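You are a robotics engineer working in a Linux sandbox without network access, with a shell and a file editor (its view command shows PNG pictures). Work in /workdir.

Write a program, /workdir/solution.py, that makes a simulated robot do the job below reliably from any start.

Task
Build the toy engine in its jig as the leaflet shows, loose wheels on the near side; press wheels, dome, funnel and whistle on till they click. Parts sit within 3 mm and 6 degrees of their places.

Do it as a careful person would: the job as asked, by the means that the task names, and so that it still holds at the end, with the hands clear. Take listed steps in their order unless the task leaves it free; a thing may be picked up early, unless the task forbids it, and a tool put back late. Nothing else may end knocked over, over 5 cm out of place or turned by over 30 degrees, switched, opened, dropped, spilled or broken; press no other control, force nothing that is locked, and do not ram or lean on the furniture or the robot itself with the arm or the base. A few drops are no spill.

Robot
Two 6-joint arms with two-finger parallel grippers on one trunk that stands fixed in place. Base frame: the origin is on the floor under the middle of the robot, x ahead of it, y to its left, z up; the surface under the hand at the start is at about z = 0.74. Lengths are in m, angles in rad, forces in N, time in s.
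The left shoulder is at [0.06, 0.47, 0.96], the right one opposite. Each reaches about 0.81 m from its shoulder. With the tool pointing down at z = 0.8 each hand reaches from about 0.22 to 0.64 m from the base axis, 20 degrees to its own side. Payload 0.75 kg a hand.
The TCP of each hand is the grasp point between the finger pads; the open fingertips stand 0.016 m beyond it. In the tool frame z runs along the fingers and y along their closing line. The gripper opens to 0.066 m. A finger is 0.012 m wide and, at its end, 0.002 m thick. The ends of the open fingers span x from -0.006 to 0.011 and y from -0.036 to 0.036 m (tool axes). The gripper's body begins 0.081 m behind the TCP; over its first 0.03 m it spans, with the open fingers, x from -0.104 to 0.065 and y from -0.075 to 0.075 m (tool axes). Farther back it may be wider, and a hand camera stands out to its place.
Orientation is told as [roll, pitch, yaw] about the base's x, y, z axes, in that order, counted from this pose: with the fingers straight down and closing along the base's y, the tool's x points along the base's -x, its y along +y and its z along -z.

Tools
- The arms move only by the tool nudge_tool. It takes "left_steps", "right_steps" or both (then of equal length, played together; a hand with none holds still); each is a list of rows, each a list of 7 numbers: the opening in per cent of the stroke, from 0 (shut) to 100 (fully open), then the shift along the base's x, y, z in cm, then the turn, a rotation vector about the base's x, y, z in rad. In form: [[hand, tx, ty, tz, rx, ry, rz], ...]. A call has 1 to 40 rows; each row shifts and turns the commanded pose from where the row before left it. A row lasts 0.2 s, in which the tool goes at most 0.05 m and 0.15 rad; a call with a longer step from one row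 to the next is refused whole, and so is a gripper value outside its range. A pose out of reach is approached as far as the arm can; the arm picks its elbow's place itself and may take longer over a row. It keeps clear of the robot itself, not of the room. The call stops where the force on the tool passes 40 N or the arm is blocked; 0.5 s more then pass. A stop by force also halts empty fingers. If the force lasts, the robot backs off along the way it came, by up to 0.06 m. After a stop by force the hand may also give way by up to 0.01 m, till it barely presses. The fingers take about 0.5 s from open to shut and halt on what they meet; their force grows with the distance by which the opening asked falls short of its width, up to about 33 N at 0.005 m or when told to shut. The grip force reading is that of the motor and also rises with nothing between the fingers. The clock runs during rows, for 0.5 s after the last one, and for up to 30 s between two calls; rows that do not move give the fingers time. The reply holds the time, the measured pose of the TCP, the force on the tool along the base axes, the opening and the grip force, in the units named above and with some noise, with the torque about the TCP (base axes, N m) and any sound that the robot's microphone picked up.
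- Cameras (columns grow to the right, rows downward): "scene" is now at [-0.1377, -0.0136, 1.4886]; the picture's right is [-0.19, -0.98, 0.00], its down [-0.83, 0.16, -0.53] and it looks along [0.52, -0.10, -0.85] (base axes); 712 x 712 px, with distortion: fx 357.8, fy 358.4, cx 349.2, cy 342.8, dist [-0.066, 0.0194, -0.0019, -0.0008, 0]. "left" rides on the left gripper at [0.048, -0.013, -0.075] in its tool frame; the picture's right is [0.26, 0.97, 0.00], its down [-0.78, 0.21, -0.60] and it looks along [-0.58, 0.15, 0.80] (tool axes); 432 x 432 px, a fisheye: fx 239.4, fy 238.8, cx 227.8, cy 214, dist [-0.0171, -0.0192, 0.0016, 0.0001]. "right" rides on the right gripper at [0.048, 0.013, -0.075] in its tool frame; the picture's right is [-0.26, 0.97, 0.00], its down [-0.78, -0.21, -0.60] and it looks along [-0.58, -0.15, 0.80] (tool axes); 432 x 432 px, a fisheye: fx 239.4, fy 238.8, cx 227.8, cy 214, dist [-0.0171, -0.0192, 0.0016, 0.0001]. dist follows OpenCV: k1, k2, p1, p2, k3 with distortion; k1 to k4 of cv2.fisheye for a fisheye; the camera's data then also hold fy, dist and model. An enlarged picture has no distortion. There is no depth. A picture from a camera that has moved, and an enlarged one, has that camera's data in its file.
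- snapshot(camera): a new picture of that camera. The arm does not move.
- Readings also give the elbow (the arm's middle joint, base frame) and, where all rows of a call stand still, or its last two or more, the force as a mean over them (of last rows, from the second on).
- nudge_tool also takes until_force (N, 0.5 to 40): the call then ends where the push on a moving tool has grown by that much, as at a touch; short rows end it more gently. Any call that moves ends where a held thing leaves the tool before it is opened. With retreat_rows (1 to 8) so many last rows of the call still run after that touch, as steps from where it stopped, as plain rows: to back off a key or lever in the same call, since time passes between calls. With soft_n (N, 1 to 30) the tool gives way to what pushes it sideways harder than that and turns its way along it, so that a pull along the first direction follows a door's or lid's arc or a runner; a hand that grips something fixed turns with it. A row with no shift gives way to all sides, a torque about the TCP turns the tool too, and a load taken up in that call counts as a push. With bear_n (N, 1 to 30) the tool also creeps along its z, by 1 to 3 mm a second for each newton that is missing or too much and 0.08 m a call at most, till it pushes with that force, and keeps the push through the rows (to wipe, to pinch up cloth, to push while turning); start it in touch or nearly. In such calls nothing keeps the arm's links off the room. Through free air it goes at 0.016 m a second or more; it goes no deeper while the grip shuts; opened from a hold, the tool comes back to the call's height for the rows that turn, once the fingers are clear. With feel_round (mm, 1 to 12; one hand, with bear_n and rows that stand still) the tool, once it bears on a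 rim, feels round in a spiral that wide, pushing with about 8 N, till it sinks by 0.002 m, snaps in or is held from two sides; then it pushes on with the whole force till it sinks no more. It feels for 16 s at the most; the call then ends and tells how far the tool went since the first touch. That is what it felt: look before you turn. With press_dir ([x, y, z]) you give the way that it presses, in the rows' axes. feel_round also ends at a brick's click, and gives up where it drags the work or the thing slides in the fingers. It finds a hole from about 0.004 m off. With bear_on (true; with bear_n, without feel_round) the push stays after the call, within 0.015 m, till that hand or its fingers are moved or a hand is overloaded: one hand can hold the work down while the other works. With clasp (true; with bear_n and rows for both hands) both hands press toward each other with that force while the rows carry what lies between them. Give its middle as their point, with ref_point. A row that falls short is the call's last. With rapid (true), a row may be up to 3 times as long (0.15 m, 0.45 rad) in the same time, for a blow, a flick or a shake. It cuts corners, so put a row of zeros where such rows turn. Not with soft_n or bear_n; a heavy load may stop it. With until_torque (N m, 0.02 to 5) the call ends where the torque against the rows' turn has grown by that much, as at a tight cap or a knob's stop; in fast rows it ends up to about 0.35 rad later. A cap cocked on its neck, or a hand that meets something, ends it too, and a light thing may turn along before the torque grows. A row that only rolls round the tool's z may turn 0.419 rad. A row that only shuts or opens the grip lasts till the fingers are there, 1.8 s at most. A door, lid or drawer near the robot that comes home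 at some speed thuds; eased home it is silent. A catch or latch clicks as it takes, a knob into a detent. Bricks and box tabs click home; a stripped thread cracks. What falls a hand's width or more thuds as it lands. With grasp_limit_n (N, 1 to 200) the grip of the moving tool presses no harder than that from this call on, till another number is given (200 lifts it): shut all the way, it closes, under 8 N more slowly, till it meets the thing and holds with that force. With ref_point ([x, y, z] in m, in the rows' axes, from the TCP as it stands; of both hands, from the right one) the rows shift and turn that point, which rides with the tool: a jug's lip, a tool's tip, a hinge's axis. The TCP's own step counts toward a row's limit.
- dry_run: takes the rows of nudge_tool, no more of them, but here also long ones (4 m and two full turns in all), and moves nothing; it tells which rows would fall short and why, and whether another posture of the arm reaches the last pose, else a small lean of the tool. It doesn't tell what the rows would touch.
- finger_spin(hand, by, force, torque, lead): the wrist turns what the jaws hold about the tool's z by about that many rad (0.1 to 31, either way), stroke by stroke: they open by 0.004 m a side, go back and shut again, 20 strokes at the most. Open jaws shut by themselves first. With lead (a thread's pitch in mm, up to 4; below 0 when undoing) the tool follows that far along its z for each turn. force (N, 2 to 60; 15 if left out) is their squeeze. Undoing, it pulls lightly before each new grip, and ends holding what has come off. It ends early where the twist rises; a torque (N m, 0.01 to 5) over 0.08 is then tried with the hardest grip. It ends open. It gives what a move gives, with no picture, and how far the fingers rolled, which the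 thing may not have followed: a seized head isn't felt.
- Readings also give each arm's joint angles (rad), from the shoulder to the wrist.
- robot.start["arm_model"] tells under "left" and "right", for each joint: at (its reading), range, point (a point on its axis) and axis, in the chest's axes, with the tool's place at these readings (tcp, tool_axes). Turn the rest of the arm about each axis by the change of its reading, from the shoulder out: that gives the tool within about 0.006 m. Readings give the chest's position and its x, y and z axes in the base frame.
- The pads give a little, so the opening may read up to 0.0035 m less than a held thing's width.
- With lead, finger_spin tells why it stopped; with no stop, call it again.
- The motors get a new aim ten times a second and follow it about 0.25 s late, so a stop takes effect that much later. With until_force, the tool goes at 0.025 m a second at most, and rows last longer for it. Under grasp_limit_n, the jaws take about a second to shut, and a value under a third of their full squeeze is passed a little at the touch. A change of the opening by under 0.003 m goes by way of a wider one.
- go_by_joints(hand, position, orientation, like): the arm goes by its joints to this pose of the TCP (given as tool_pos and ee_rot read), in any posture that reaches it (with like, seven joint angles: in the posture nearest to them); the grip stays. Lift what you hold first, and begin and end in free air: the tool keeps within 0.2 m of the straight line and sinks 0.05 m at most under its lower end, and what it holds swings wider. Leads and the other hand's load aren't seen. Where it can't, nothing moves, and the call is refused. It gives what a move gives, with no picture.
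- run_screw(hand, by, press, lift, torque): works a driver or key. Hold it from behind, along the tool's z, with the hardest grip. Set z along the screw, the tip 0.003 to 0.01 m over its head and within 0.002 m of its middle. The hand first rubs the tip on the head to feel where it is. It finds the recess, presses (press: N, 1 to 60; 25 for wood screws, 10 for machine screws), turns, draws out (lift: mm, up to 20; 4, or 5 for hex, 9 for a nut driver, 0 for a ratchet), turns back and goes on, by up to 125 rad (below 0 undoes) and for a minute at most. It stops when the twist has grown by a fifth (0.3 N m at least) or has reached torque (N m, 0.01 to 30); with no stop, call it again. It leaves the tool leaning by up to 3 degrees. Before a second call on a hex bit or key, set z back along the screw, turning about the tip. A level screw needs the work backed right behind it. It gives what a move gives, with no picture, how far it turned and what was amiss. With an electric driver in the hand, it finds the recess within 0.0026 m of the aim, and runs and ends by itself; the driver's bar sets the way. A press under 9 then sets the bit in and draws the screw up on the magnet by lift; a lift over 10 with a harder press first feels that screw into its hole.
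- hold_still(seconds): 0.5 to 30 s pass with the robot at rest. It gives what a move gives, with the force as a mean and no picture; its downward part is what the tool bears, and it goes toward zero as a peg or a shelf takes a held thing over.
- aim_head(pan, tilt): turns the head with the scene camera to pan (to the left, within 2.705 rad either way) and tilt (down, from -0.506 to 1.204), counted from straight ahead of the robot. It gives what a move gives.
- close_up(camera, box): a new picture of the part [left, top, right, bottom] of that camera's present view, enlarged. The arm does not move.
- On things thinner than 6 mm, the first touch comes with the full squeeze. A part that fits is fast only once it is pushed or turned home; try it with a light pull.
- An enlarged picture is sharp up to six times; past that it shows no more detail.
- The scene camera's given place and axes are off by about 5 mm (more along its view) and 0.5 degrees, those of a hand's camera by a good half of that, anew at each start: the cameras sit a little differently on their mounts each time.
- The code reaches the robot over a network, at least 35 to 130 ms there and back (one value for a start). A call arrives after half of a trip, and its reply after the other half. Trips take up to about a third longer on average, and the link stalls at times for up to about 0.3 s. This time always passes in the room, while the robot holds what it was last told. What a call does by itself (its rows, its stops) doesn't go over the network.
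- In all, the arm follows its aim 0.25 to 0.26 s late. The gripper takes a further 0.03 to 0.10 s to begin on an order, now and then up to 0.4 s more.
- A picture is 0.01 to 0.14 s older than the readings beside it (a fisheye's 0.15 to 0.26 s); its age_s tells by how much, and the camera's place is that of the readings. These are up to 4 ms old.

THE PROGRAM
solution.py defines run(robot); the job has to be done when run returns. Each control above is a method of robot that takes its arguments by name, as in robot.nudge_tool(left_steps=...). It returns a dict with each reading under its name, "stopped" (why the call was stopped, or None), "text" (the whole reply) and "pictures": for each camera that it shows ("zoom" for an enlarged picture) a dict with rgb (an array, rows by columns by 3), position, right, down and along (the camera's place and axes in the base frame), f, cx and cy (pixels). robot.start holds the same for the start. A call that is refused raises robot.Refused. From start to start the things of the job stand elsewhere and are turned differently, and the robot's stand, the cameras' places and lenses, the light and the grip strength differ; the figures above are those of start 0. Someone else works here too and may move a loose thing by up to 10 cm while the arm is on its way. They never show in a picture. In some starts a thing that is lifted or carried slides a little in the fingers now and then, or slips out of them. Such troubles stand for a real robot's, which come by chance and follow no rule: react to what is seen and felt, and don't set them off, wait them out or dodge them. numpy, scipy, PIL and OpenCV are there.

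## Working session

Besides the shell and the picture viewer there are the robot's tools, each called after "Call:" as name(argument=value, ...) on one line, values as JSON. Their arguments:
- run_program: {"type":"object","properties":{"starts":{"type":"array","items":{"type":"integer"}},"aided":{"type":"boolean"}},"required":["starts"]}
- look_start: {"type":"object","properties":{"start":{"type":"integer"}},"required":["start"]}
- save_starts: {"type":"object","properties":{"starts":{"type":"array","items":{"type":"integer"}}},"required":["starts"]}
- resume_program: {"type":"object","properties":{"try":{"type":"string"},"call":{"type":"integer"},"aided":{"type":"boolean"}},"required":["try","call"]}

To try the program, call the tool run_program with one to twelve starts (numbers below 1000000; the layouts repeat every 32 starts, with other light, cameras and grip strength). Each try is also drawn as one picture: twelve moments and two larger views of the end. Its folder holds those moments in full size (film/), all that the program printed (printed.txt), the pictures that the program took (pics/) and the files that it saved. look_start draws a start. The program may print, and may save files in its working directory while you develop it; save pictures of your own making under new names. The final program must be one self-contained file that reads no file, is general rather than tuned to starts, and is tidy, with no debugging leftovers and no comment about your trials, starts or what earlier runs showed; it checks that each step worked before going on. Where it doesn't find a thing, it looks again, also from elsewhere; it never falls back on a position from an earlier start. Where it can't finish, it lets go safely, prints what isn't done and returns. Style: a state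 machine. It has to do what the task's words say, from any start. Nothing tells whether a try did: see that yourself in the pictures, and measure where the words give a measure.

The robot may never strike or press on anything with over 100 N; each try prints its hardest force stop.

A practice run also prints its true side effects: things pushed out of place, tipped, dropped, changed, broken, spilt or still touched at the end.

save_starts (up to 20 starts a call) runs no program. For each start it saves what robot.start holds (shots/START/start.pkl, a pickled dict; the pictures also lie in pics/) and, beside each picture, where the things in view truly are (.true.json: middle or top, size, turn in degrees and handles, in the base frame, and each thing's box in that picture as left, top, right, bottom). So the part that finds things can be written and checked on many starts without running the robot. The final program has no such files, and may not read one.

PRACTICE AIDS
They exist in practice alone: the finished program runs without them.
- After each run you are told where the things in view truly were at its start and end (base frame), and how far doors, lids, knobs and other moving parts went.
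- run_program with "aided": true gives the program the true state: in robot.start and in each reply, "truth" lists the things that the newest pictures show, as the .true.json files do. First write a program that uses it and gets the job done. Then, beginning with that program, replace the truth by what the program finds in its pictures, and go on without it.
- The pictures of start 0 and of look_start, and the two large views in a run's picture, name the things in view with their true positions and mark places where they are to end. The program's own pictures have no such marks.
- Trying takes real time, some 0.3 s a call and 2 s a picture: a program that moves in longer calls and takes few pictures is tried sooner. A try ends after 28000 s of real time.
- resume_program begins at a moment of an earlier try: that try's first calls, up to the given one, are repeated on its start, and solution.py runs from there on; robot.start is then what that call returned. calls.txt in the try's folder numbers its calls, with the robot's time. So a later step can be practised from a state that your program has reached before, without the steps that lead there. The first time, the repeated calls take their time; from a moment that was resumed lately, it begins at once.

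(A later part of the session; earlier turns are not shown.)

```bash
cd /workdir; cat src/g_plan.py
```

```text
# ----------------------------------------------------------------------------- planning

PARKING = {hand: pose((0.25, side * 0.55, 1.12), DOWN) for hand, side in zip(HANDS, (1, -1))}
LEANS = (0, 12, 24, 30, 36, 45, 54, 63, 78, 90, 102, 117, 126, 135, 145, 160, 180)
BACK = pose(-Z * 0.03)
LIFT = 0.04
FOREARM_CLUSTER = Cluster([Body(Shape().box((-35, 35), (-35, 35), (-300, 0)), np.eye(4))])
STAND_CLUSTER = Cluster([Body(STAND, np.eye(4))])


def hand_bodies(tool, gap):
    return finger_bodies(tool, gap) + [Body(PALM, tool)]


@functools.cache
def hand_cluster(gap_in_mm):
    return Cluster(hand_bodies(np.eye(4), gap_in_mm * MM))


@functools.cache
def finger_cluster(side):
    return Cluster([Body(FINGERS[side], np.eye(4))])


@functools.cache
def part_cluster(kind):
    return Cluster(kind.bodies(np.eye(4)))


HAND_CORNERS = hand_cluster(50).corners[ConvexHull(hand_cluster(50).corners).vertices]


class Grasp:
    """Where the hand is in a part's frame, how wide it is on the part, and how wide on its way there."""

    def __init__(self, tool, width, opening, lean=0.0, cost=0.0):
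        self.tool, self.width, self.opening, self.lean, self.cost = tool, width, opening, lean, cost

    @property
    def release(self):
        """How wide the hand has to open to let go."""
        return min(self.opening, max(self.width + 4 * MM, self.opening - 7 * MM))

    def slid(self, tool):
        return Grasp(tool, self.width, self.opening, self.lean, self.cost)


class GripGrasp(Grasp):
    """A grip taken with the hand leaning about the closing line, and perhaps askew. It has no opening unless just the pads touch the part."""

    def __init__(self, kind, grip, lean, skew=0.0, roll=0.0):
        askew = about_z(skew) @ rot(np.cross(grip.closing, Z) * roll)
        closing, along = askew @ grip.closing, askew @ rot(grip.closing * lean) @ -Z
        turn = np.c_[np.cross(closing, along), closing, along]
        point = grip.point(lean) + Z * (len(grip.band) - 1) * grip.width / 2 * abs(np.tan(roll))
        self.tool = pose(point - turn @ (PAD_MIDDLE, 0, FINGERTIP - grip.depth), turn)
        self.kind, self.width, self.lean, self.askew = kind, grip.width, lean, np.hypot(skew * (not kind.round), roll)
        self.cost = grip.cost + 3 * self.askew

    def clear(self, gap, back):
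        return part_cluster(self.kind).clearance(hand_cluster(round(gap / MM)), self.tool @ pose(-Z * back), 0.01) > 1.4 * MM

    def meets(self, side):
        finger = shifted(self.tool, Z * 2 * MM) @ pose(Y * side * (self.width / 2 - 3 * MM))
        return part_cluster(self.kind).clearance(finger_cluster(side), finger, 0.01) < 0

    def opening(self):
        if not (all(map(self.meets, FINGERS)) if self.askew else self.clear(self.width + 4 * MM, 0)):
            return None
        return first(gap for gap in np.minimum(self.width + np.array([11, 18, 25]) * MM, FULL_GAP)
                     if all(self.clear(gap - 2 * MM, back) for back in (0, 0.008, 0.018, 0.03)))


@functools.cache
def grasps_of(kind):
    leans = {side * lean for lean in LEANS for side in (1, -1) if lean < (110 if kind.flips else 180)} | {0 if kind.flips else 180}
    rolls = (0, 18 * DEG, -18 * DEG) if kind in (BOILER, SMOKEBOX) else (0,)
    grasps = [GripGrasp(kind, grip, lean * DEG, 0, roll) for grip in kind.grips for lean in sorted(leans) for roll in rolls
              if not roll or grip.closing is Y]
    return [grasp for grasp in grasps if grasp.opening]


@functools.cache
def askew_grasps_of(kind):
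    """More grasps, at any lean and not all square to the part's faces: good enough to fetch it from the edge of the reach."""
    random, count = np.random.default_rng(0), 1500 if kind.round else 6000
    leans = random.choice((1, -1), count) * random.triangular(0, 40, 120, count)
    askew = random.uniform(-1, 1, (count, 2)) * ((9, 5.5) if kind is PLATE else (26, 24)) * (random.random((count, 2)) < 0.75)
    return [GripGrasp(kind, random.choice(kind.grips), *angles) for angles in np.radians(np.c_[leans, askew])]


@functools.cache
def fingertip_grasps():
    """The shut hand in many leans and turns, with its lowest point on the origin."""
    tips, angles = hand_cluster(0).corners[hand_cluster(0).corners[:, 2] > 0], np.arange(12) * np.pi / 6
    turns = [about_z(heading) @ about_y(lean) @ about_z(yaw) @ DOWN
             for lean in np.arange(8, 65, 8) * DEG for heading in angles for yaw in angles]
    return [Grasp(pose(-turn @ tips[(tips @ turn[2]).argmin()], turn), 0, 0) for turn in turns]


def swept(place, stroke, spacing=0.013):
    """Closely spaced poses along a straight stroke."""
    return [shifted(place, stroke * share) for share in np.linspace(0, 1, int(norm(stroke) / spacing) + 2)]


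def strain(q):
    """A cost for postures near the joints' limits or with a stretched elbow; infinite out of reach."""
    room = np.minimum(q - JOINT_RANGE[0], JOINT_RANGE[1] - q) - (0.12, 0.025, 0.2, 0.12, 0.07, 0.12)
    cost = (np.maximum(0, 1 - room / (0.3, 0.12, 0.57, 0.8, 0.38, 0.6)) ** 2) @ (1, 1, 5.2, 1, 1.8, 1)
    return np.where((room > 0).all(-1), cost + 0.05 * np.abs(q[..., 5]), np.inf)


def lean_costs(tools):
    """A cost for a leaning hand; infinite where it lies nearly flat or touches the table."""
    lean = np.arccos(np.clip(-tools[..., 2, 2], -1, 1))
    height = (tools[..., 2, :3] @ HAND_CORNERS.T).min(-1) + tools[..., 2, 3] - TABLE
    return np.where((lean < 72 * DEG) & (height > 1.1 * MM), (lean / 0.8) ** 2, np.inf)


def slant_costs(tools):
    """A cost for a camera that sees what the fingers hold from the side rather than from above."""
    slant = np.arccos(-tools[..., 2, :3] @ unit(PADS - CAMERA_MOUNTS["left"][:3, 3] * (1, 0, 1)))
    return (np.maximum(0, slant - 40 * DEG) / (18 * DEG)) ** 2


def posture_costs(arm, tools, lift):
    """What poses of the hand cost on a bare table, if it also has to get to where the lift takes it."""
    costs = lean_costs(tools)
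    possible = np.isfinite(costs)
    costs[possible] += np.maximum(strain(arm.reach(tools[possible])), 0.5 * strain(arm.reach(pose(lift) @ tools[possible])))
    return costs


class Choice:
    """A pose of a part at which an arm can hold it with a grasp."""

    def __init__(self, cost, arm, grasp, place):
        self.cost, self.arm, self.grasp, self.place = cost, arm, grasp, place
        self.tool = place @ grasp.tool


class Options:
    """The ways to hold a part at one of some poses, by pairs of an arm and a grasp.

    Each pair has a cheap lower bound on its cost; its clearance is only worked out when asked for."""

    def __init__(self, planner, pairs, places, lift, fitting):
        self.planner, self.pairs, self.places, self.lift, self.fitting = planner, pairs, places, lift, fitting
        self.costs = np.array([[grasp.cost / 2] * len(places) for _, grasp in pairs])
        for arm in planner.arms:
            if own := [k for k, pair in enumerate(pairs) if pair[0] is arm]:
                self.costs[own] += posture_costs(arm, places @ np.array([[pairs[k][1].tool] for k in own]), lift)
        self.bounds, self.choices = self.costs.min(1), {}

    def charge(self, costs):
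        self.costs += costs
        self.bounds = self.costs.min(1)

    def sweep(self, choice):
        """The hand's gap and its poses at the part, on its way back, and on its way in from the side."""
        tools = [choice.tool @ BACK] + ([choice.tool] if self.lift[2] else swept(choice.tool, self.lift))
        return choice.grasp.release if self.fitting else choice.grasp.opening, tools

    def best(self, k):
        if k not in self.choices:
            (arm, grasp), best = self.pairs[k], Choice(np.inf, *self.pairs[k], self.places[0])
            for i in np.argsort(self.costs[k]):
                if self.costs[k, i] >= best.cost or grasp.opening is None:
                    break
                choice = Choice(self.costs[k, i], arm, grasp, self.places[i])
                choice.cost += self.planner.crowding(arm, *self.sweep(choice))
                best = min(best, choice, key=lambda option: option.cost)
            self.choices[k] = best
        return self.choices[k]

    def ranked(self, count, extra=0.0):
        """The best few choices, each with its cost plus the extra one of its pair."""
        found, extra = [], np.broadcast_to(extra, self.bounds.shape)
        for k in np.argsort(self.bounds + extra):
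            if self.bounds[k] + extra[k] >= (found[count - 1][0] if len(found) >= count else np.inf):
                break
            if np.isfinite(self.best(k).cost):
                found = sorted(found + [(self.best(k).cost + extra[k], k)])
        return [self.best(k) for _, k in found[:count]]

    def least(self):
        return min([choice.cost for choice in self.ranked(1)], default=np.inf)

    def takes(self, kind, rest):
        """The best few choices with which the part could be set down in a rest."""
        tools = pose(Z * TABLE) @ rest @ kind.symmetries @ np.array([[grasp.tool] for _, grasp in self.pairs])
        return self.ranked(10, lean_costs(tools).min(1))


class Plan:
    """A part is to be picked and then fitted for a step, or used to rake another one out by a stroke, or else set down.

    With nowhere to put it, it is just dragged along the stroke."""

    def __init__(self, cost, thing, pick, put, step=None, stroke=None):
        self.cost, self.thing, self.pick, self.put, self.step, self.stroke, self.raked = cost, thing, pick, put, step, stroke, None


def cheapest(options):
    return min((option for option in options if option and np.isfinite(option.cost)), key=lambda option: option.cost, default=None)


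class Planner:
    """Chooses grasps, places and ways among some bodies that stand on the table."""

    def __init__(self, world, arms, bodies):
        self.world, self.arms, self.obstacles = world, arms, Cluster(bodies)

    def clearance(self, arm, cluster, q, limit):
        """How far the hand and the forearm keep from things, and how high the hand's lowest point is.

        The robot keeps clear of its stand by its own readings, so that is checked as well."""
        tool = arm.calibration.tool(arm.hand, q)
        forearm = pose(tool[:3, 3] - tool[:3, 2] * HAND_LENGTH, about_z(q[0]) @ about_y(q[1] + q[2]))
        room = min(self.obstacles.clearance(cluster, tool, limit), STAND_CLUSTER.clearance(cluster, forward(arm.hand, q), limit) + 2 * MM)
        if forearm[2, 3] < TABLE + 0.3:
            room = min(room, self.obstacles.clearance(FOREARM_CLUSTER, forearm, limit))
        return room, (cluster.corners @ tool[2, :3]).min() + tool[2, 3] - TABLE

    def crowding(self, arm, gap, tools):
        """What it costs that things come near the hand in these poses; infinite if they touch."""
        room = 0.01
        for q in arm.reach(np.array(tools)):
            room = self.clearance(arm, hand_cluster(round(gap / MM)), q, room)[0] if np.isfinite(q).all() else 0
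            if room < 0.8 * MM:
                return np.inf
        return 3 * (1 - room / 0.01) ** 3

    def picks(self, kind, place, pairs=None):
        return Options(self, pairs or list(itertools.product(self.arms, grasps_of(kind))), place @ kind.symmetries, Z * LIFT, False)

    def fetches(self, thing):
        """The picks for setting a part down elsewhere: square ones, and askew ones if those are hard."""
        picks = self.picks(thing.kind, thing.pose)
        if picks.least() <= 4.5:
            return picks
        askew = self.picks(thing.kind, thing.pose, list(itertools.product(self.arms, askew_grasps_of(thing.kind))))
        return self.picks(thing.kind, thing.pose, picks.pairs + [(choice.arm, choice.grasp) for choice in askew.ranked(8)])

    def fits(self, step, pairs=None):
        pairs = pairs or list(itertools.product(self.arms, grasps_of(step.kind)))
        places = pose(Z * step.short) @ self.world.jig @ step.place @ step.kind.symmetries
        options = Options(self, pairs, places, step.entry * (step.catches[0] + 0.012 - step.short), True)
        if step.kind is WHEEL:
            options.charge([[0 if 20 * DEG < grasp.lean < 40 * DEG else np.inf] for _, grasp in pairs])
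        elif step.kind is not AXLE:
            options.charge(slant_costs(places @ np.array([[grasp.tool] for _, grasp in pairs])))
        return options

    def spots(self, kind, rest):
        """Poses at which a part can be set down clear of everything else, and what their crowding costs."""
        grid = self.world.jig[:3, 3] + np.mgrid[-0.22:0.2:0.02, -0.45:0.46:0.025, 0:1].reshape(3, -1).T
        radius = np.linalg.norm(apply(rest, kind.corners)[:, :2], axis=1).max()
        to_edge = grid[:, 0] - grid[0, 0] + 0.05
        room = np.min([self.obstacles.distances(grid + Z * height) for height in (0.004, 0.11)] + [to_edge], axis=0) - radius
        turns = [pose(rotation=rot(Z * yaw)) @ rest for yaw in np.arange(12) * np.pi / 6]
        turns = turns[:1] if kind.round and abs(rest[2, 2]) > 0.99 else turns
        free = np.flatnonzero((room > (-0.07 if kind is PLATE else 0.018)) & (grid[:, 0] > 0.25))
        free = free[::len(free) * len(turns) // 2500 + 1]
        return (np.array([pose(grid[k]) @ turn for k in free for turn in turns]).reshape(-1, 4, 4),
                np.repeat(2 * (1 - room[free].clip(0, 0.07) / 0.07) ** 2, len(turns)))

    def relay(self, thing, takes, onward, rest):
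        """A plan that sets the part down in a rest with one of the takes, where one of the onward choices gets at it."""
        kind, legs = thing.kind, [takes] + ([onward] if onward else [])
        spots, crowding = self.spots(kind, rest)
        if not takes or not len(spots):
            return None
        places = spots[:, None] @ kind.symmetries
        bounds = [np.array([end.cost + posture_costs(end.arm, places @ end.grasp.tool, Z * LIFT).min(1) for end in leg]) for leg in legs]
        totals, best = crowding + sum(bound.min(0) for bound in bounds), None
        roomy = (k for k in np.argsort(totals) if np.isfinite(totals[k]) and self.room(kind, spots[k]) > 0.014)
        for k in itertools.islice(roomy, 50):
            if best and totals[k] > best.cost - 0.1:
                break
            ways = [cheapest(Plan(leg[i].cost + at.cost, thing, leg[i], at) for i in np.argsort(bound[:, k])[:2]
                             for at in self.picks(kind, spots[k], [(leg[i].arm, leg[i].grasp)]).ranked(1))
                    for leg, bound in zip(legs, bounds)]
            if all(ways):
                best = cheapest([best, Plan(crowding[k] + sum(way.cost for way in ways), thing, ways[0].pick, ways[0].put)])
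        return best

    def direct(self, thing, puts, step=None):
        """The best plan that puts the part in place with the grasp that picks it."""
        picks, best = self.picks(thing.kind, thing.pose, puts.pairs), None
        for k in np.argsort(picks.bounds + puts.bounds):
            if picks.bounds[k] + puts.bounds[k] >= (best.cost if best else np.inf):
< truncated lines 294-324 >
...       top = corners[corners[:, 2] > corners[:, 2].max() - 0.5 * MM]
        spans = [axis * np.ptp(top @ axis) for axis in sorted(thing.pose[:3, :3].T, key=lambda axis: abs(axis[2]))[:2]]
        places = np.array([pose(top.mean(0) + 0.3 * offset) for offset in grid @ spans])
        options = Options(self, list(itertools.product(self.arms, fingertip_grasps())), places, Z * LIFT, False)
        options.charge(1.5 * np.abs(grid).sum(1))
        return options.ranked(24)

    def drag(self, thing, touches, stroke):
        """The best plan that draws a part along a stroke with one of the touches."""
        return cheapest(Plan(touch.cost / 2 + on.cost / 2, thing, touch, None, stroke=stroke) for touch in touches
                        for on in Options(self, [(touch.arm, touch.grasp)], touch.place[None], stroke, True).ranked(1))

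    def rakes(self, thing, stroke):
        """The ways to hold the footplate aslant, with its lower end just above the table, so that it can push a part along a stroke."""
        way, part, places, costs = unit(stroke), Cluster(thing.bodies), [], []
        line, bulk = pose(np.r_[thing.middle[:2], TABLE + 4 * MM], np.c_[way, np.cross(Z, way), Z]), ConvexHull(thing.kind.corners).volume
        for dip in np.radians((8, 25, 45, 70, 90, 110)):
            tilted = pose(rotation=about_y(dip))
            lowest = min(apply(tilted, PLATE.corners), key=lambda corner: corner[2])
            starts = (line @ shifted(tilted, (-lowest[0] - back, 0, -lowest[2])) for back in np.arange(0.012, 0.2, 0.003))
            start = next(start for start in starts if part.clearance(part_cluster(PLATE), start, 0.02) > 0.01)
            for aside in sorted(np.arange(-36, 37, 6) * MM, key=abs):
                place = shifted(start, line[:3, 1] * aside)
                if (room := min(self.room(PLATE, passed) for passed in swept(place, stroke))) > 2.5 * MM:
                    places += list(place @ PLATE.symmetries)
                    costs += [(aside / 0.015) ** 2 + (np.sin(dip) * bulk / 8e-5) ** 2 + (4 * MM / room) ** 2] * len(PLATE.symmetries)
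                    if room > 8 * MM:
                        break
        if not places:
            return None
        pairs = [(arm, grasp) for arm in self.arms for grasp in grasps_of(PLATE) if abs(grasp.lean) < 60 * DEG]
        options = Options(self, pairs, np.array(places), stroke, True)
        options.charge(costs)
        return options

    def detour(self, thing, puts):
        """The best plan that sets the part down on the way to its place, upright if one move can do that."""
        kind, picks, onward = thing.kind, self.fetches(thing), puts.ranked(6)
        rests = kind.rests[:1] + [rest for rest in kind.rests[1:] if not thing.upright and abs(rest[2, 2] - thing.pose[2, 2]) > 0.5]
        for targets, rest in itertools.product((onward, []), rests) if onward else ():
            if relay := self.relay(thing, picks.takes(kind, rest), targets, rest):
                relay.cost += 2 + 3 * thing.relays + (0 if targets else 20)
                return relay
        return None

    def pinches(self, step):
        """The best way to pinch a wheelset: one fingertip on top of the far wheel, the other at the near hub."""
        choices = []
        for arm, lean, side in itertools.product(self.arms, np.arange(-35, 36, 5) * DEG, (1, -1)):
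            turn = rot(X * lean) @ rot(-Y * 19.5 * DEG) @ rot(Z * side * np.pi / 2) @ DOWN
            tip = np.array([PAD_MIDDLE, np.sign(turn[0, 1]) * FULL_GAP / 2, FINGERTIP])
            tread = self.world.jig @ pose((0.025, step.y, AXLE_HEIGHT * MM), rot(X * lean)) @ pose(Z * 0.022)
            tool = pose(tread[:3, 3] - self.world.jig[:3, :3] @ turn @ tip, self.world.jig[:3, :3] @ turn)
            cost = posture_costs(arm, tool[None], tread[:3, 2] * 0.03)[0] + (lean / 0.6) ** 2
            if np.isfinite(cost):
                cost += self.crowding(arm, FULL_GAP, [tool, shifted(tool, tread[:3, 2] * 0.025)])
                choices.append(Choice(cost, arm, Grasp(inv(tread) @ tool, FULL_GAP, FULL_GAP), tread))
        return cheapest(choices)

    def pokes(self, thing, hub, radius, stroke):
        """The best pose in which the shut fingers end a stroke against a part, with their tips at a radius above a hub."""
        part, options, best = Cluster(thing.bodies), [], None
        for arm, lean, tilt, quarter in itertools.product(self.arms, np.arange(-36, 37, 12) * DEG, np.arange(0, 37, 12) * DEG, range(4)):
            leaning = self.world.jig[:3, :3] @ rot(X * lean)
            turn = leaning @ rot(-Y * tilt) @ rot(Z * quarter * np.pi / 2) @ DOWN
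            tool = pose(hub + leaning[:, 2] * radius - turn @ PADS, turn)
            options.append((posture_costs(arm, tool[None], Z * 0.03)[0], arm, tool))
        for cost, arm, tool in sorted(options, key=lambda option: option[0]):
            if cost >= (best.cost if best else np.inf):
                break
            backs = (back for back in np.arange(0, 0.012, 0.5 * MM)
                     if part.clearance(hand_cluster(0), shifted(tool, -unit(stroke) * back), 0.01) > 0)
            if (back := next(backs, None)) is not None:
                end = shifted(tool, -unit(stroke) * back)
                cost += (back / 0.005) ** 2 + self.crowding(arm, 0, [end, shifted(end, -stroke), shifted(end, Z * 0.03 - stroke)])
                best = cheapest([best, Choice(cost, arm, Grasp(np.eye(4), 0, 0), end)])
        return best

    def lifted(self, arm, cluster):
        """The pose to which the hand lifts what it has taken: straight up, or aslant if something hangs over it."""
        def room(lift):
            tools = np.array([shifted(arm.tool, lift * share) for share in np.linspace(0.25, 1, 7)])
            return min(self.obstacles.clearance(cluster, tool, 2.5 * MM) for tool in tools) - np.isnan(arm.reach(tools)).any()

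        slants = [about_z(heading) @ X * length for length in (0.02, 0.045) for heading in np.arange(8) * np.pi / 4]
        lifts = [Z * LIFT] + ([Z * LIFT + slant for slant in slants] if room(Z * LIFT) < 0.5 * MM else [])
        return shifted(arm.tool, max(lifts, key=lambda lift: room(lift) - 0.03 * norm(lift)))

    def raised(self, arm, cluster, q, level):
        """The posture in which the hand's lowest point is up at a level, drawn in as far as the reach needs."""
        tool = arm.calibration.tool(arm.hand, q)
        lift = Z * max(0, level - self.clearance(arm, cluster, q, 0)[1])
        inward = unit((SHOULDERS[arm.hand] - tool[:3, 3] + tool[:3, 2] * HAND_LENGTH) * (1, 1, 0))
        options = arm.reach(np.array([shifted(tool, lift + inward * pull) for pull in np.arange(0, 0.25, 0.01)]))
        return next((option for option in options if option[2] > min(q[2], 0.55)), q + (0, -2 * lift[2], 0, 0, 0, 0))

    def route(self, arm, cluster, goal, margin):
        """Postures that lead the hand up, over everything in between, and down to the goal."""
        def shortfall(start, end, least):
            count = int(norm((end - start) * (5, 5, 4, 2, 2, 1)) / 0.12) + 2
            rooms = [self.clearance(arm, cluster, q, least) for q in np.linspace(start, end, count)]
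            return least - min(min(room, height + 0.01) for room, height in rooms) - 2 * MM

        routes, narrow = [], [self.clearance(arm, cluster, q, margin)[0] for q in (arm.q, goal)]
        for level in (0.085, 0.13, 0.18, 0.23, 0.29):
            knots = [arm.q] + [self.raised(arm, cluster, q, level) for q in (arm.q, goal)] + [goal]
            routes.append((sum(max(0, shortfall(*leg)) for leg in zip(knots, knots[1:], (narrow[0], margin, narrow[1]))), knots[1:]))
            if routes[-1][0] == 0:
                break
        return min(routes, key=lambda route: route[0])[1]


def plan_step(world, arms, step):
    """The next thing to do for a step: fit a part, bring one into reach, or clear away what is in the way."""
    room = [body for back in (0, 0.02) for body in step.kind.bodies(world.jig @ shifted(step.place, step.entry * back))]
    blockers = in_the_way(world, [], room)
    if any(thing.kind is not step.kind for thing in blockers) or len(blockers) > 1:
        return plan_clearing(world, arms, [], room) or first(plan_freeing(world, arms, thing) for thing in blockers)
    planners = {thing: Planner(world, arms, world.bodies(thing)) for thing in blockers or world.loose_things() if thing.kind is step.kind}
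    best = cheapest(planner.direct(thing, planner.fits(step), step) for thing, planner in planners.items())
    for thing, planner in planners.items():
        if not best or best.cost > planner.picks(thing.kind, thing.pose).least() + planner.fits(step).least() + 3:
            best = cheapest([best, planner.detour(thing, planner.fits(step))])
    bare = Planner(world, arms, world.fixtures() + world.engine())
    for thing, planner in planners.items():
        for options in (lambda among: among.fits(step), lambda among: among.fetches(thing))[:1 if best else 2]:
            free = options(bare)
            if options(planner).least() > free.least() + 2.5:
                gap, tools = free.sweep(free.ranked(1)[0])
                if plan := plan_clearing(world, arms, [thing], [body for tool in tools for body in hand_bodies(tool, gap)]):
                    return plan
    return best or first(plan_freeing(world, arms, thing) for thing in planners if bare.fetches(thing).least() > 8)


def in_the_way(world, spared, sweep):
    """The loose parts that some bodies would touch."""
    cluster = Cluster(sweep)
    return [thing for thing in world.loose_things() if thing not in spared
            and cluster.clearance(part_cluster(thing.kind), thing.pose, 0.01) < 4 * MM]


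def plan_clearing(world, arms, spared, sweep):
    """A plan that takes a loose part out of the way of some bodies."""
    shadow = [Body(body.shape, shifted(body.pose, -Z * drop)) for body in sweep for drop in (0, 0.04)]
    return first(plan_removal(world, arms, thing, shadow) for thing in in_the_way(world, spared, sweep) if thing.relays < 3)


def plan_removal(world, arms, thing, shunned=()):
    """A plan that sets a part down where it is in nobody's way and can be picked when its turn comes."""
    picks, step = Planner(world, arms, world.bodies(thing)).fetches(thing), last_step(thing.kind)
    onward = Planner(world, arms, world.fixtures() + world.engine_before(step)).fits(step).ranked(6)
    apron = [Body(APRON, world.jig)] if any(map(world.lacks, STEPS[:6])) else []
    later = Planner(world, arms, world.bodies(thing) + world.engine_before(step) + apron + list(shunned))
    return first(later.relay(thing, picks.takes(thing.kind, rest), targets, rest) for rest in thing.kind.rests for targets in (onward, []))


def plan_unloading(world, arms, thing, take):
    """A plan that sets down a held part: so that it stands if that can be done, or else just as it hangs."""
    planner, hanging = Planner(world, arms, world.bodies(thing)), thing.kind.resting(thing.pose)
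    rests = thing.kind.rests + [shifted(hanging, Z * height) for height in (0, 0.008, 0.02)]
    return first(planner.relay(thing, [take], [], rest) for rest in rests)


def plan_freeing(world, arms, thing):
    """The next thing to do to get a part out of where no hand can grasp it. If dragging does not help, raking gets its turn."""
    if thing.relays > 6:
        return None
    strokes = Planner(world, arms, world.fixtures() + world.engine()).strokes(thing)[:30]
    return first(means(world, arms, thing, strokes) for means in (plan_dragging, plan_raking)[::-1 if thing.relays % 3 == 2 else 1])


def plan_dragging(world, arms, thing, strokes):
    """The next thing to do so that the fingertips draw a low part along one of the strokes."""
    if thing.middle[2] > TABLE + 0.011 or thing.propped:
        return None
    bare, plans = Planner(world, arms, world.fixtures() + world.engine()), []
    touches = bare.touches(thing)
    for cost, stroke in strokes:
        if plans and cost > min(plan.cost for plan in plans) - 1:
            break
        if drag := bare.drag(thing, touches, stroke):
            path = [body for passed in swept(thing.pose, stroke) for body in thing.kind.bodies(passed)]
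            path += [body for tool in [drag.pick.tool @ BACK] + swept(drag.pick.tool, stroke) for body in hand_bodies(tool, 0)]
            blockers = in_the_way(world, [thing], path)
            if plan := plan_clearing(world, arms, [thing], path) if blockers else drag:
                plan.cost = cost + drag.cost + 3 * len(blockers)
                plans.append(plan)
    return cheapest(plans)


def plan_raking(world, arms, thing, strokes):
    """The next thing to do so that the footplate pushes a part along one of the strokes."""
    if not (plate := first(other for other in world.loose_things() if other.kind is PLATE and other is not thing)):
        return None
    bare, planner = Planner(world, arms, world.fixtures() + world.engine()), Planner(world, arms, world.bodies(plate))
    among, plans = Planner(world, arms, [body for body in world.bodies(thing) if body.shape not in PLATE.pieces[0]]), []
    for cost, stroke in strokes:
        if plans and cost > min(plan.cost for plan in plans) - 1:
            break
        path = [body for passed in swept(thing.pose, stroke) for body in thing.kind.bodies(passed)]
        blockers = in_the_way(world, [thing], path)
        rakes = (bare if blockers else among).rakes(thing, stroke) or bare.rakes(thing, stroke)
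        if rakes and np.isfinite(rakes.least()):
            put = rakes.ranked(1)[0]
            path += [body for passed in swept(put.place, stroke) for body in hand_bodies(passed @ put.grasp.tool, FULL_GAP) + PLATE.bodies(passed)]
            blockers = set(blockers + in_the_way(world, [thing, plate], path))
            plan = plan_clearing(world, arms, [thing], path) if blockers else planner.direct(plate, rakes)
            if plan and not blockers:
                plan.raked, plan.stroke = thing, stroke
            if plan := plan or not blockers and planner.detour(plate, rakes):
                plan.cost += cost + (0 if plan.raked else put.cost + 2 * len(blockers))
                plans.append(plan)
    return cheapest(plans)


def plan_ahead(world, arms):
    """A plan that fetches a part from where the growing engine would shut it in, while the footplate is still at hand."""
    now = Planner(world, arms, world.fixtures() + world.engine())
    for thing in world.loose_things():
        if thing.relays < 8:
            later = Planner(world, arms, world.fixtures() + world.engine_before(last_step(thing.kind))).picks(thing.kind, thing.pose).least()
            if later > 2 and later > min(now.picks(thing.kind, thing.pose).least() + 2, 8):
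                plan = plan_removal(world, arms, thing) if later > 8 or not thing.relays else None
                if plan := plan or later > 8 and plan_freeing(world, arms, thing):
                    return plan
    return None
```

```bash
cd /workdir; sed -n 288,330p src/g_plan.py
```

```text
    def direct(self, thing, puts, step=None):
        """The best plan that puts the part in place with the grasp that picks it."""
        picks, best = self.picks(thing.kind, thing.pose, puts.pairs), None
        for k in np.argsort(picks.bounds + puts.bounds):
            if picks.bounds[k] + puts.bounds[k] >= (best.cost if best else np.inf):
                break
            if np.isfinite(picks.best(k).cost):
                best = cheapest([best, Plan(picks.best(k).cost + puts.best(k).cost, thing, picks.best(k), puts.best(k), step)])
        return best

    def room(self, kind, place):
        """How far a part at a pose keeps from things."""
        return self.obstacles.clearance(part_cluster(kind), place, 0.02)

    def strokes(self, thing):
        """Straight pushes that bring a part to where it can be picked, even if it strays a little, with their costs; the best first."""
        room, lengths = self.room(thing.kind, thing.pose), np.arange(0.03, 0.28, 0.025)
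        ways = [self.world.jig[:3, :3] @ about_z(heading) @ X for heading in np.arange(32) * np.pi / 16]
        fetches, free = np.full((len(ways), len(lengths)), 12.0), np.zeros((len(ways), len(lengths)), bool)
        for i, way in enumerate(ways):
            for k, moved in enumerate(shifted(thing.pose, way * length) for length in lengths):
                if self.room(thing.kind, moved) < min(4 * MM, room - 1.5 * MM):
                    break
                free[i, k], fetches[i, k] = True, min(self.picks(thing.kind, moved).least(), 9)
        strokes = []
        for i, k in np.argwhere(fetches < 8):
            strays = [j % len(ways) for j in range(i - 3, i + 4) if free[j % len(ways), 0] and (abs(j - i) < 2 or room < 6 * MM)]
            shorter = fetches[i, k - 1] if k else 8
            if shorter > 1.5:
                strokes.append((0.35 * (fetches[i, k] + fetches[strays, k].max()) + 0.3 * shorter + 10 * lengths[k], ways[i] * lengths[k]))
        return sorted(strokes, key=lambda stroke: stroke[0])

    def touches(self, thing):
        """The best few ways to press the shut fingertips on a part's top: in its middle, or else toward its rim."""
        corners, grid = apply(thing.pose, thing.kind.corners), np.array(list(itertools.product((0, 1, -1), repeat=2)))
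        top = corners[corners[:, 2] > corners[:, 2].max() - 0.5 * MM]
        spans = [axis * np.ptp(top @ axis) for axis in sorted(thing.pose[:3, :3].T, key=lambda axis: abs(axis[2]))[:2]]
        places = np.array([pose(top.mean(0) + 0.3 * offset) for offset in grid @ spans])
        options = Options(self, list(itertools.product(self.arms, fingertip_grasps())), places, Z * LIFT, False)
        options.charge(1.5 * np.abs(grid).sum(1))
        return options.ranked(24)
```

```bash
cd /workdir; sed -n 1,260p src/i_hands.py
```

```text
# ----------------------------------------------------------------------------- handling

RETRY_OFFSETS = np.array([(0, 0, 0), (0, 0, 0), (0, 1.3, 0.012), (0, -1.3, -0.012), (1.3, 0, -0.012), (-1.3, 0, 0.012)]) * (MM, MM, 1)


class Load:
    """A part in the fingers. hold is where the hand is seen to be in the part's frame, and taken is where it closed."""

    def __init__(self, arm, thing, grasp, hold):
        self.arm, self.thing, self.grasp, self.hold, self.taken = arm, thing, grasp, hold, hold

    @property
    def place(self):
        return self.arm.tool @ inv(self.hold)

    @property
    def firm(self):
        return -5 * MM < self.arm.gap - self.grasp.width < 3 * MM


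class Hands:
    """What the arms can do with the parts. One arm works at a time, while the other is parked."""

    def __init__(self, link, eyes, arms, world):
        self.link, self.eyes, self.arms, self.world = link, eyes, arms, world
        self.calibrated, self.out, self.load, self.way_out = set(), None, None, None

    def along(self, vector):
        """A vector of the jig's frame in the world."""
        return self.world.jig[:3, :3] @ vector

    def park(self):
        if self.out:
            self.travel(self.out, PARKING[self.out.hand], self.out.opening)
            self.out = None

    def carried(self, arm, opening=0.0):
        """The hand, with the part that it holds or else also with its fingers as they are about to open."""
        load = self.load.thing.kind.bodies(inv(self.load.hold)) if self.load else finger_bodies(np.eye(4), opening)
        return Cluster(hand_bodies(np.eye(4), arm.gap) + load)

    def travel(self, arm, tool, opening=0.0):
        """Takes the hand to a pose by a way that clears everything, once the other arm is out of the way."""
        if self.out is not arm:
            self.park()
            self.out = arm
        goal = arm.calibration.joints(arm.hand, tool)
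        if not np.isfinite(goal).all():
            raise Trouble(f"a pose is out of the {arm.hand} arm's reach")
        planner = Planner(self.world, self.arms, self.world.bodies(self.load and self.load.thing))
        self.way_out = None
        for posture in planner.route(arm, self.carried(arm, opening), goal, 0.02 if arm in self.calibrated else 0.045):
            if norm(posture - arm.goal) > 0.005:
                arm.swing(posture)
            arm.opening = opening

    def outlooks(self, arm, point, count):
        """Postures, well above everything, in which the hand's camera looks at a point."""
        random, planner, postures = np.random.default_rng(0), Planner(self.world, self.arms, self.world.bodies()), []
        toward = unit((SHOULDERS[arm.hand] - point) * (1, 1, 0))
        for _ in range(20 * count):
            place = point + toward * random.uniform(0, 0.3) + random.uniform((-0.1, -0.1, 0.12), (0.1, 0.1, 0.26))
            tool = pose(place, rot(np.r_[random.normal(0, 0.45, 2), 0]) @ rot(Z * random.uniform(-np.pi, np.pi)) @ DOWN)
            camera, q = tool @ CAMERA_MOUNTS[arm.hand], arm.reach(tool)
            if strain(q) < 2 and camera[:3, 2] @ unit(point + Z * 0.04 - camera[:3, 3]) > 0.88 and len(postures) < count:
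                room, height = planner.clearance(arm, hand_cluster(66), q, 0.05)
                postures += [(q, tool, point - camera[:3, 3])] if room >= 0.05 and height > 0.11 else []
        return postures

    def look_down(self, arm, point):
        """The hand's view of a point from steeply above and past the fingers; None if it cannot look there."""
        def flaw(posture):
            _, tool, sight = posture
            around = point + np.r_[np.eye(3), -np.eye(3)] * 0.025
            return unit(sight)[2] + sum(finger.hides(point - sight, around).mean() for finger in finger_bodies(tool, FULL_GAP))

        if not (postures := self.outlooks(arm, point, 60)):
            return None
        self.travel(arm, min(postures, key=flaw)[1], opening=FULL_GAP)
        return self.eyes.hand_view(arm)

    def examine(self, thing):
        """Looks for a part where it is believed to be, with one hand's camera and then the other's. Tells whether it is there."""
        arms = sorted(self.arms, key=lambda arm: norm(SHOULDERS[arm.hand] - thing.middle) - 0.1 * (arm is self.out))
        return any((view := self.look_down(arm, thing.middle)) and self.eyes.confirm(arm, view, thing) for arm in arms)

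    def calibrate(self, arm):
        """Looks at the jig from the postures that tell the most about the arm, and at the fingers."""
        def worth(k):
            distance = norm(postures[k][2])
            noise = np.repeat([distance ** 2 * 0.01, distance * 0.008], 3) ** 2
            return np.linalg.slogdet(arm.calibration.camera_doubt(arm.hand, postures[k][0]) / noise + np.eye(6))[1]

        postures, seen = self.outlooks(arm, self.world.jig[:3, 3], 150), 0
        for gap in [FULL_GAP, 0.02, 0.04] * 4:
            if seen < 7 and postures:
                self.travel(arm, postures.pop(max(range(len(postures)), key=worth))[1], opening=gap)
                view = self.eyes.hand_view(arm)
                seen += self.eyes.sight_engine(arm, view) is not None
                self.eyes.sight_fingers(arm, view)
        if seen < 4:
            raise Trouble(f"the {arm.hand} hand's camera does not find the jig")
        self.calibrated.add(arm)

    def sweep(self, fallen):
        """Looks over the table with the hands' cameras till all parts are found, first where the head cannot see."""
        jig = self.world.jig[:3, 3]
        for places in ([(-0.2, 0.12), (-0.2, 0.38)], [(0.1, 0.08), (0.12, 0.38), (-0.05, 0.3)]):
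            for (arm, side), (x, y) in itertools.product(zip(self.arms, (1, -1)), places):
                point = jig + (x, side * y, 0)
                if self.world.missing() and (view := self.look_down(arm, point)):
                    self.world.things += self.eyes.search(view, point, 0.2, self.world.missing(), fallen)

    def approach(self, thing, choice):
        """Looks at a part and brings the hand nearly to it. Gives the hand's pose at the part, or None if that has been moved."""
        arm, hold = choice.arm, inv(thing.pose) @ choice.tool
        self.travel(arm, shifted(choice.tool @ BACK, Z * 0.025), opening=choice.grasp.opening)
        for doubt, back in ((3 * MM, 0.022), (1 * MM, 0.004)):
            view = self.eyes.hand_view(arm)
            if not self.eyes.locate_loose(arm, view, thing, doubt, 12 * doubt):
                if not self.eyes.refind(view, thing):
                    self.world.forget(thing)
                    raise Trouble(f"the {thing.kind.name} is not where it was")
                self.withdraw()
                return None
            self.way_out = thing.pose @ hold @ BACK
            arm.glide(thing.pose @ hold @ pose(-Z * back))
        arm.settle(thing.pose @ hold @ pose(-Z * back), tolerance(1.5, 1.5, 1.5, 0.03), PADS)
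        return thing.pose @ hold

    def grasp(self, thing, choice):
        """Closes the fingers on a part. Tells whether it still lay where the choice was made for."""
        arm, grasp = choice.arm, choice.grasp
        try:
            if (target := self.approach(thing, choice)) is None:
                return False
            arm.settle(target, tolerance(1, 1, 0.8, 0.03), PADS)
            arm.set_gap(0)
            off, closing = difference(grasp.tool @ inv(target) @ arm.tool, grasp.tool), grasp.tool[:3, 1]
            load = Load(arm, thing, grasp, stepped(grasp.tool, np.r_[off[:3] - closing * (off[:3] @ closing), closing * (off[3:] @ closing)]))
            if not load.firm:
                arm.set_gap(grasp.opening)
                raise Trouble(f"the fingers did not close squarely on the {thing.kind.name}")
        except Trouble:
            grasp.cost += 1.5 * (thing in self.world.things)
            raise
        self.load = load
        self.way_out = Planner(self.world, self.arms, self.world.bodies(thing)).lifted(arm, self.carried(arm))
        return True

    def drag(self, plan):
        """Presses the shut fingertips on a part and draws it along. Tells whether it still lay where the plan was made for."""
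        arm, thing, tip = plan.pick.arm, plan.thing, inv(plan.pick.grasp.tool)[:3, 3]
        if (target := self.approach(thing, plan.pick)) is None:
            return False
        thing.relays, thing.pushed = thing.relays + 1, True
        for force in (0, 4, 8):
            arm.wipe([target], -Z * force, tip)
        arm.wipe(swept(target, plan.stroke, 4 * MM), -Z * 8, tip)
        arm.relax()
        self.way_out, thing.pose = shifted(arm.tool @ BACK, Z * 0.01), shifted(thing.pose, plan.stroke)
        self.withdraw()
        return True

    def withdraw(self):
        """Takes the hand out of the narrow place where it is, if it is in one."""
        if self.way_out is not None:
            target, self.way_out = self.way_out, None
            self.out.glide(target)

    def let_go(self, relaxed=True):
        """Opens the fingers so far that they keep as clear of the part as of its neighbours."""
        load, arm = self.load, self.load.arm
        planner = Planner(self.world, self.arms, self.world.bodies(load.thing))

        def room(gap):
            cluster = hand_cluster(round(gap / MM))
            return min([(gap - load.grasp.width) / 2] + [planner.obstacles.clearance(cluster, arm.tool @ back, 0.01) + 1 * MM
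                                                         for back in (np.eye(4), BACK)])

        if relaxed:
            arm.relax()
        load.thing.pose = load.place
        self.load, self.way_out = None, arm.tool @ BACK
        arm.set_gap(max(np.linspace(load.grasp.release, min(load.grasp.width + 0.022, FULL_GAP), 8), key=room))
        self.withdraw()

    def check_hold(self, view, doubt=1.0, wary=False):
        """Sees how the part is held. Tells how well it shows."""
        load = self.load
        load.thing.pose = load.place
        close = self.eyes.enlarged(load.arm.hand, view, load.thing.middle, 0.035) if load.thing.kind is AXLE else view
        return self.eyes.sight_held(close, load, doubt, wary) if load.firm else 0.0

    def learn_hold(self):
        """Sees how the part has been taken while it is still over the table, where it shows best."""
        if self.check_hold(self.eyes.hand_view(self.load.arm), doubt=2.4) < 0.45:
            raise Trouble(f"the {self.load.thing.kind.name} has not come up in the fingers as it was taken")
        self.load.taken = self.load.hold

    def look(self, seat=np.eye(4)):
        """Checks the part in the fingers. Gives its seat on the engine, as the same picture shows it.

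        A keeper is hard to make out here, since its sides mirror the wood."""
        load, view = self.load, self.eyes.hand_view(self.load.arm)
        load.thing.pose = load.place
        fix = self.eyes.sight_engine(load.arm, view)
        wary = load.thing.kind is KEEPER
        if self.check_hold(view, wary=wary) < (0.33 if wary else 0.45):
            raise Trouble(f"the {load.thing.kind.name} is not in the fingers as it was")
        return view, seat if fix is None else fix @ seat

    def set_down(self, choice):
        """Lowers the part till the table bears it; from higher up if it does not show how it is held."""
        load, arm = self.load, self.load.arm
        self.travel(arm, pose(Z * 0.035) @ choice.place @ load.hold)
        doubt = 1.5 * MM if self.check_hold(self.eyes.hand_view(arm), doubt=2.0) > 0.6 else 0.012
        target = choice.place @ load.hold
        self.way_out = shifted(target, Z * LIFT)
        arm.glide(shifted(target, Z * (4 * MM + 2 * doubt)))
        arm.advance(target, PADS, -Z, -doubt, 2.5 * MM, 2.5 * MM)
        self.let_go()
        load.thing.pose, load.thing.relays = choice.place, load.thing.relays + 1
        if not self.eyes.locate_loose(arm, self.eyes.hand_view(arm), load.thing, 3 * MM, 0.2):
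            raise Trouble(f"the {load.thing.kind.name} does not lie as it was set down")

    def unload(self):
        """Backs the hand out and sets down what it holds; a part that has left the fingers counts as missing."""
        self.withdraw()
        load = self.load
        if load and not load.firm:
            self.load = None
            self.world.things.remove(load.thing)
        elif load:
            load.thing.pose = load.place
            plan = plan_unloading(self.world, self.arms, load.thing, Choice(0, load.arm, load.grasp.slid(load.hold), load.place))
            if not plan:
                raise Trouble(f"there is no place to put the {load.thing.kind.name} down")
            self.set_down(plan.put)

    def rake(self, plan):
        """Pushes a part over the table with the lower end of the footplate, and lays that back."""
        load, arm, thing = self.load, self.load.arm, plan.raked
        self.travel(arm, pose(Z * 0.035) @ plan.put.place @ load.hold)
        self.look()
        start, corners = plan.put.place @ load.hold, apply(plan.put.place, PLATE.corners)
        self.way_out = shifted(start, Z * LIFT)
        thing.relays, thing.pushed = thing.relays + 1, True
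        arm.glide(shifted(start, Z * 4 * MM))
        arm.settle(start, tolerance(2, 2, 1.2, 0.03), apply(inv(start), corners[corners[:, 2].argmin()]), tries=4)
        arm.glide(shifted(start, plan.stroke + unit(plan.stroke) * 8 * MM), 0.008)
        self.way_out, thing.pose = shifted(arm.tool, Z * LIFT - unit(plan.stroke) * 0.025), shifted(thing.pose, plan.stroke)
        self.withdraw()
        self.set_down(plan.pick)

    def hover(self, step, choice, offset):
        """Brings the part to an offset from its place. Gives that place, in a turn that suits how it is now held."""
        load = self.load
        self.learn_hold()
        for _ in range(3):
```

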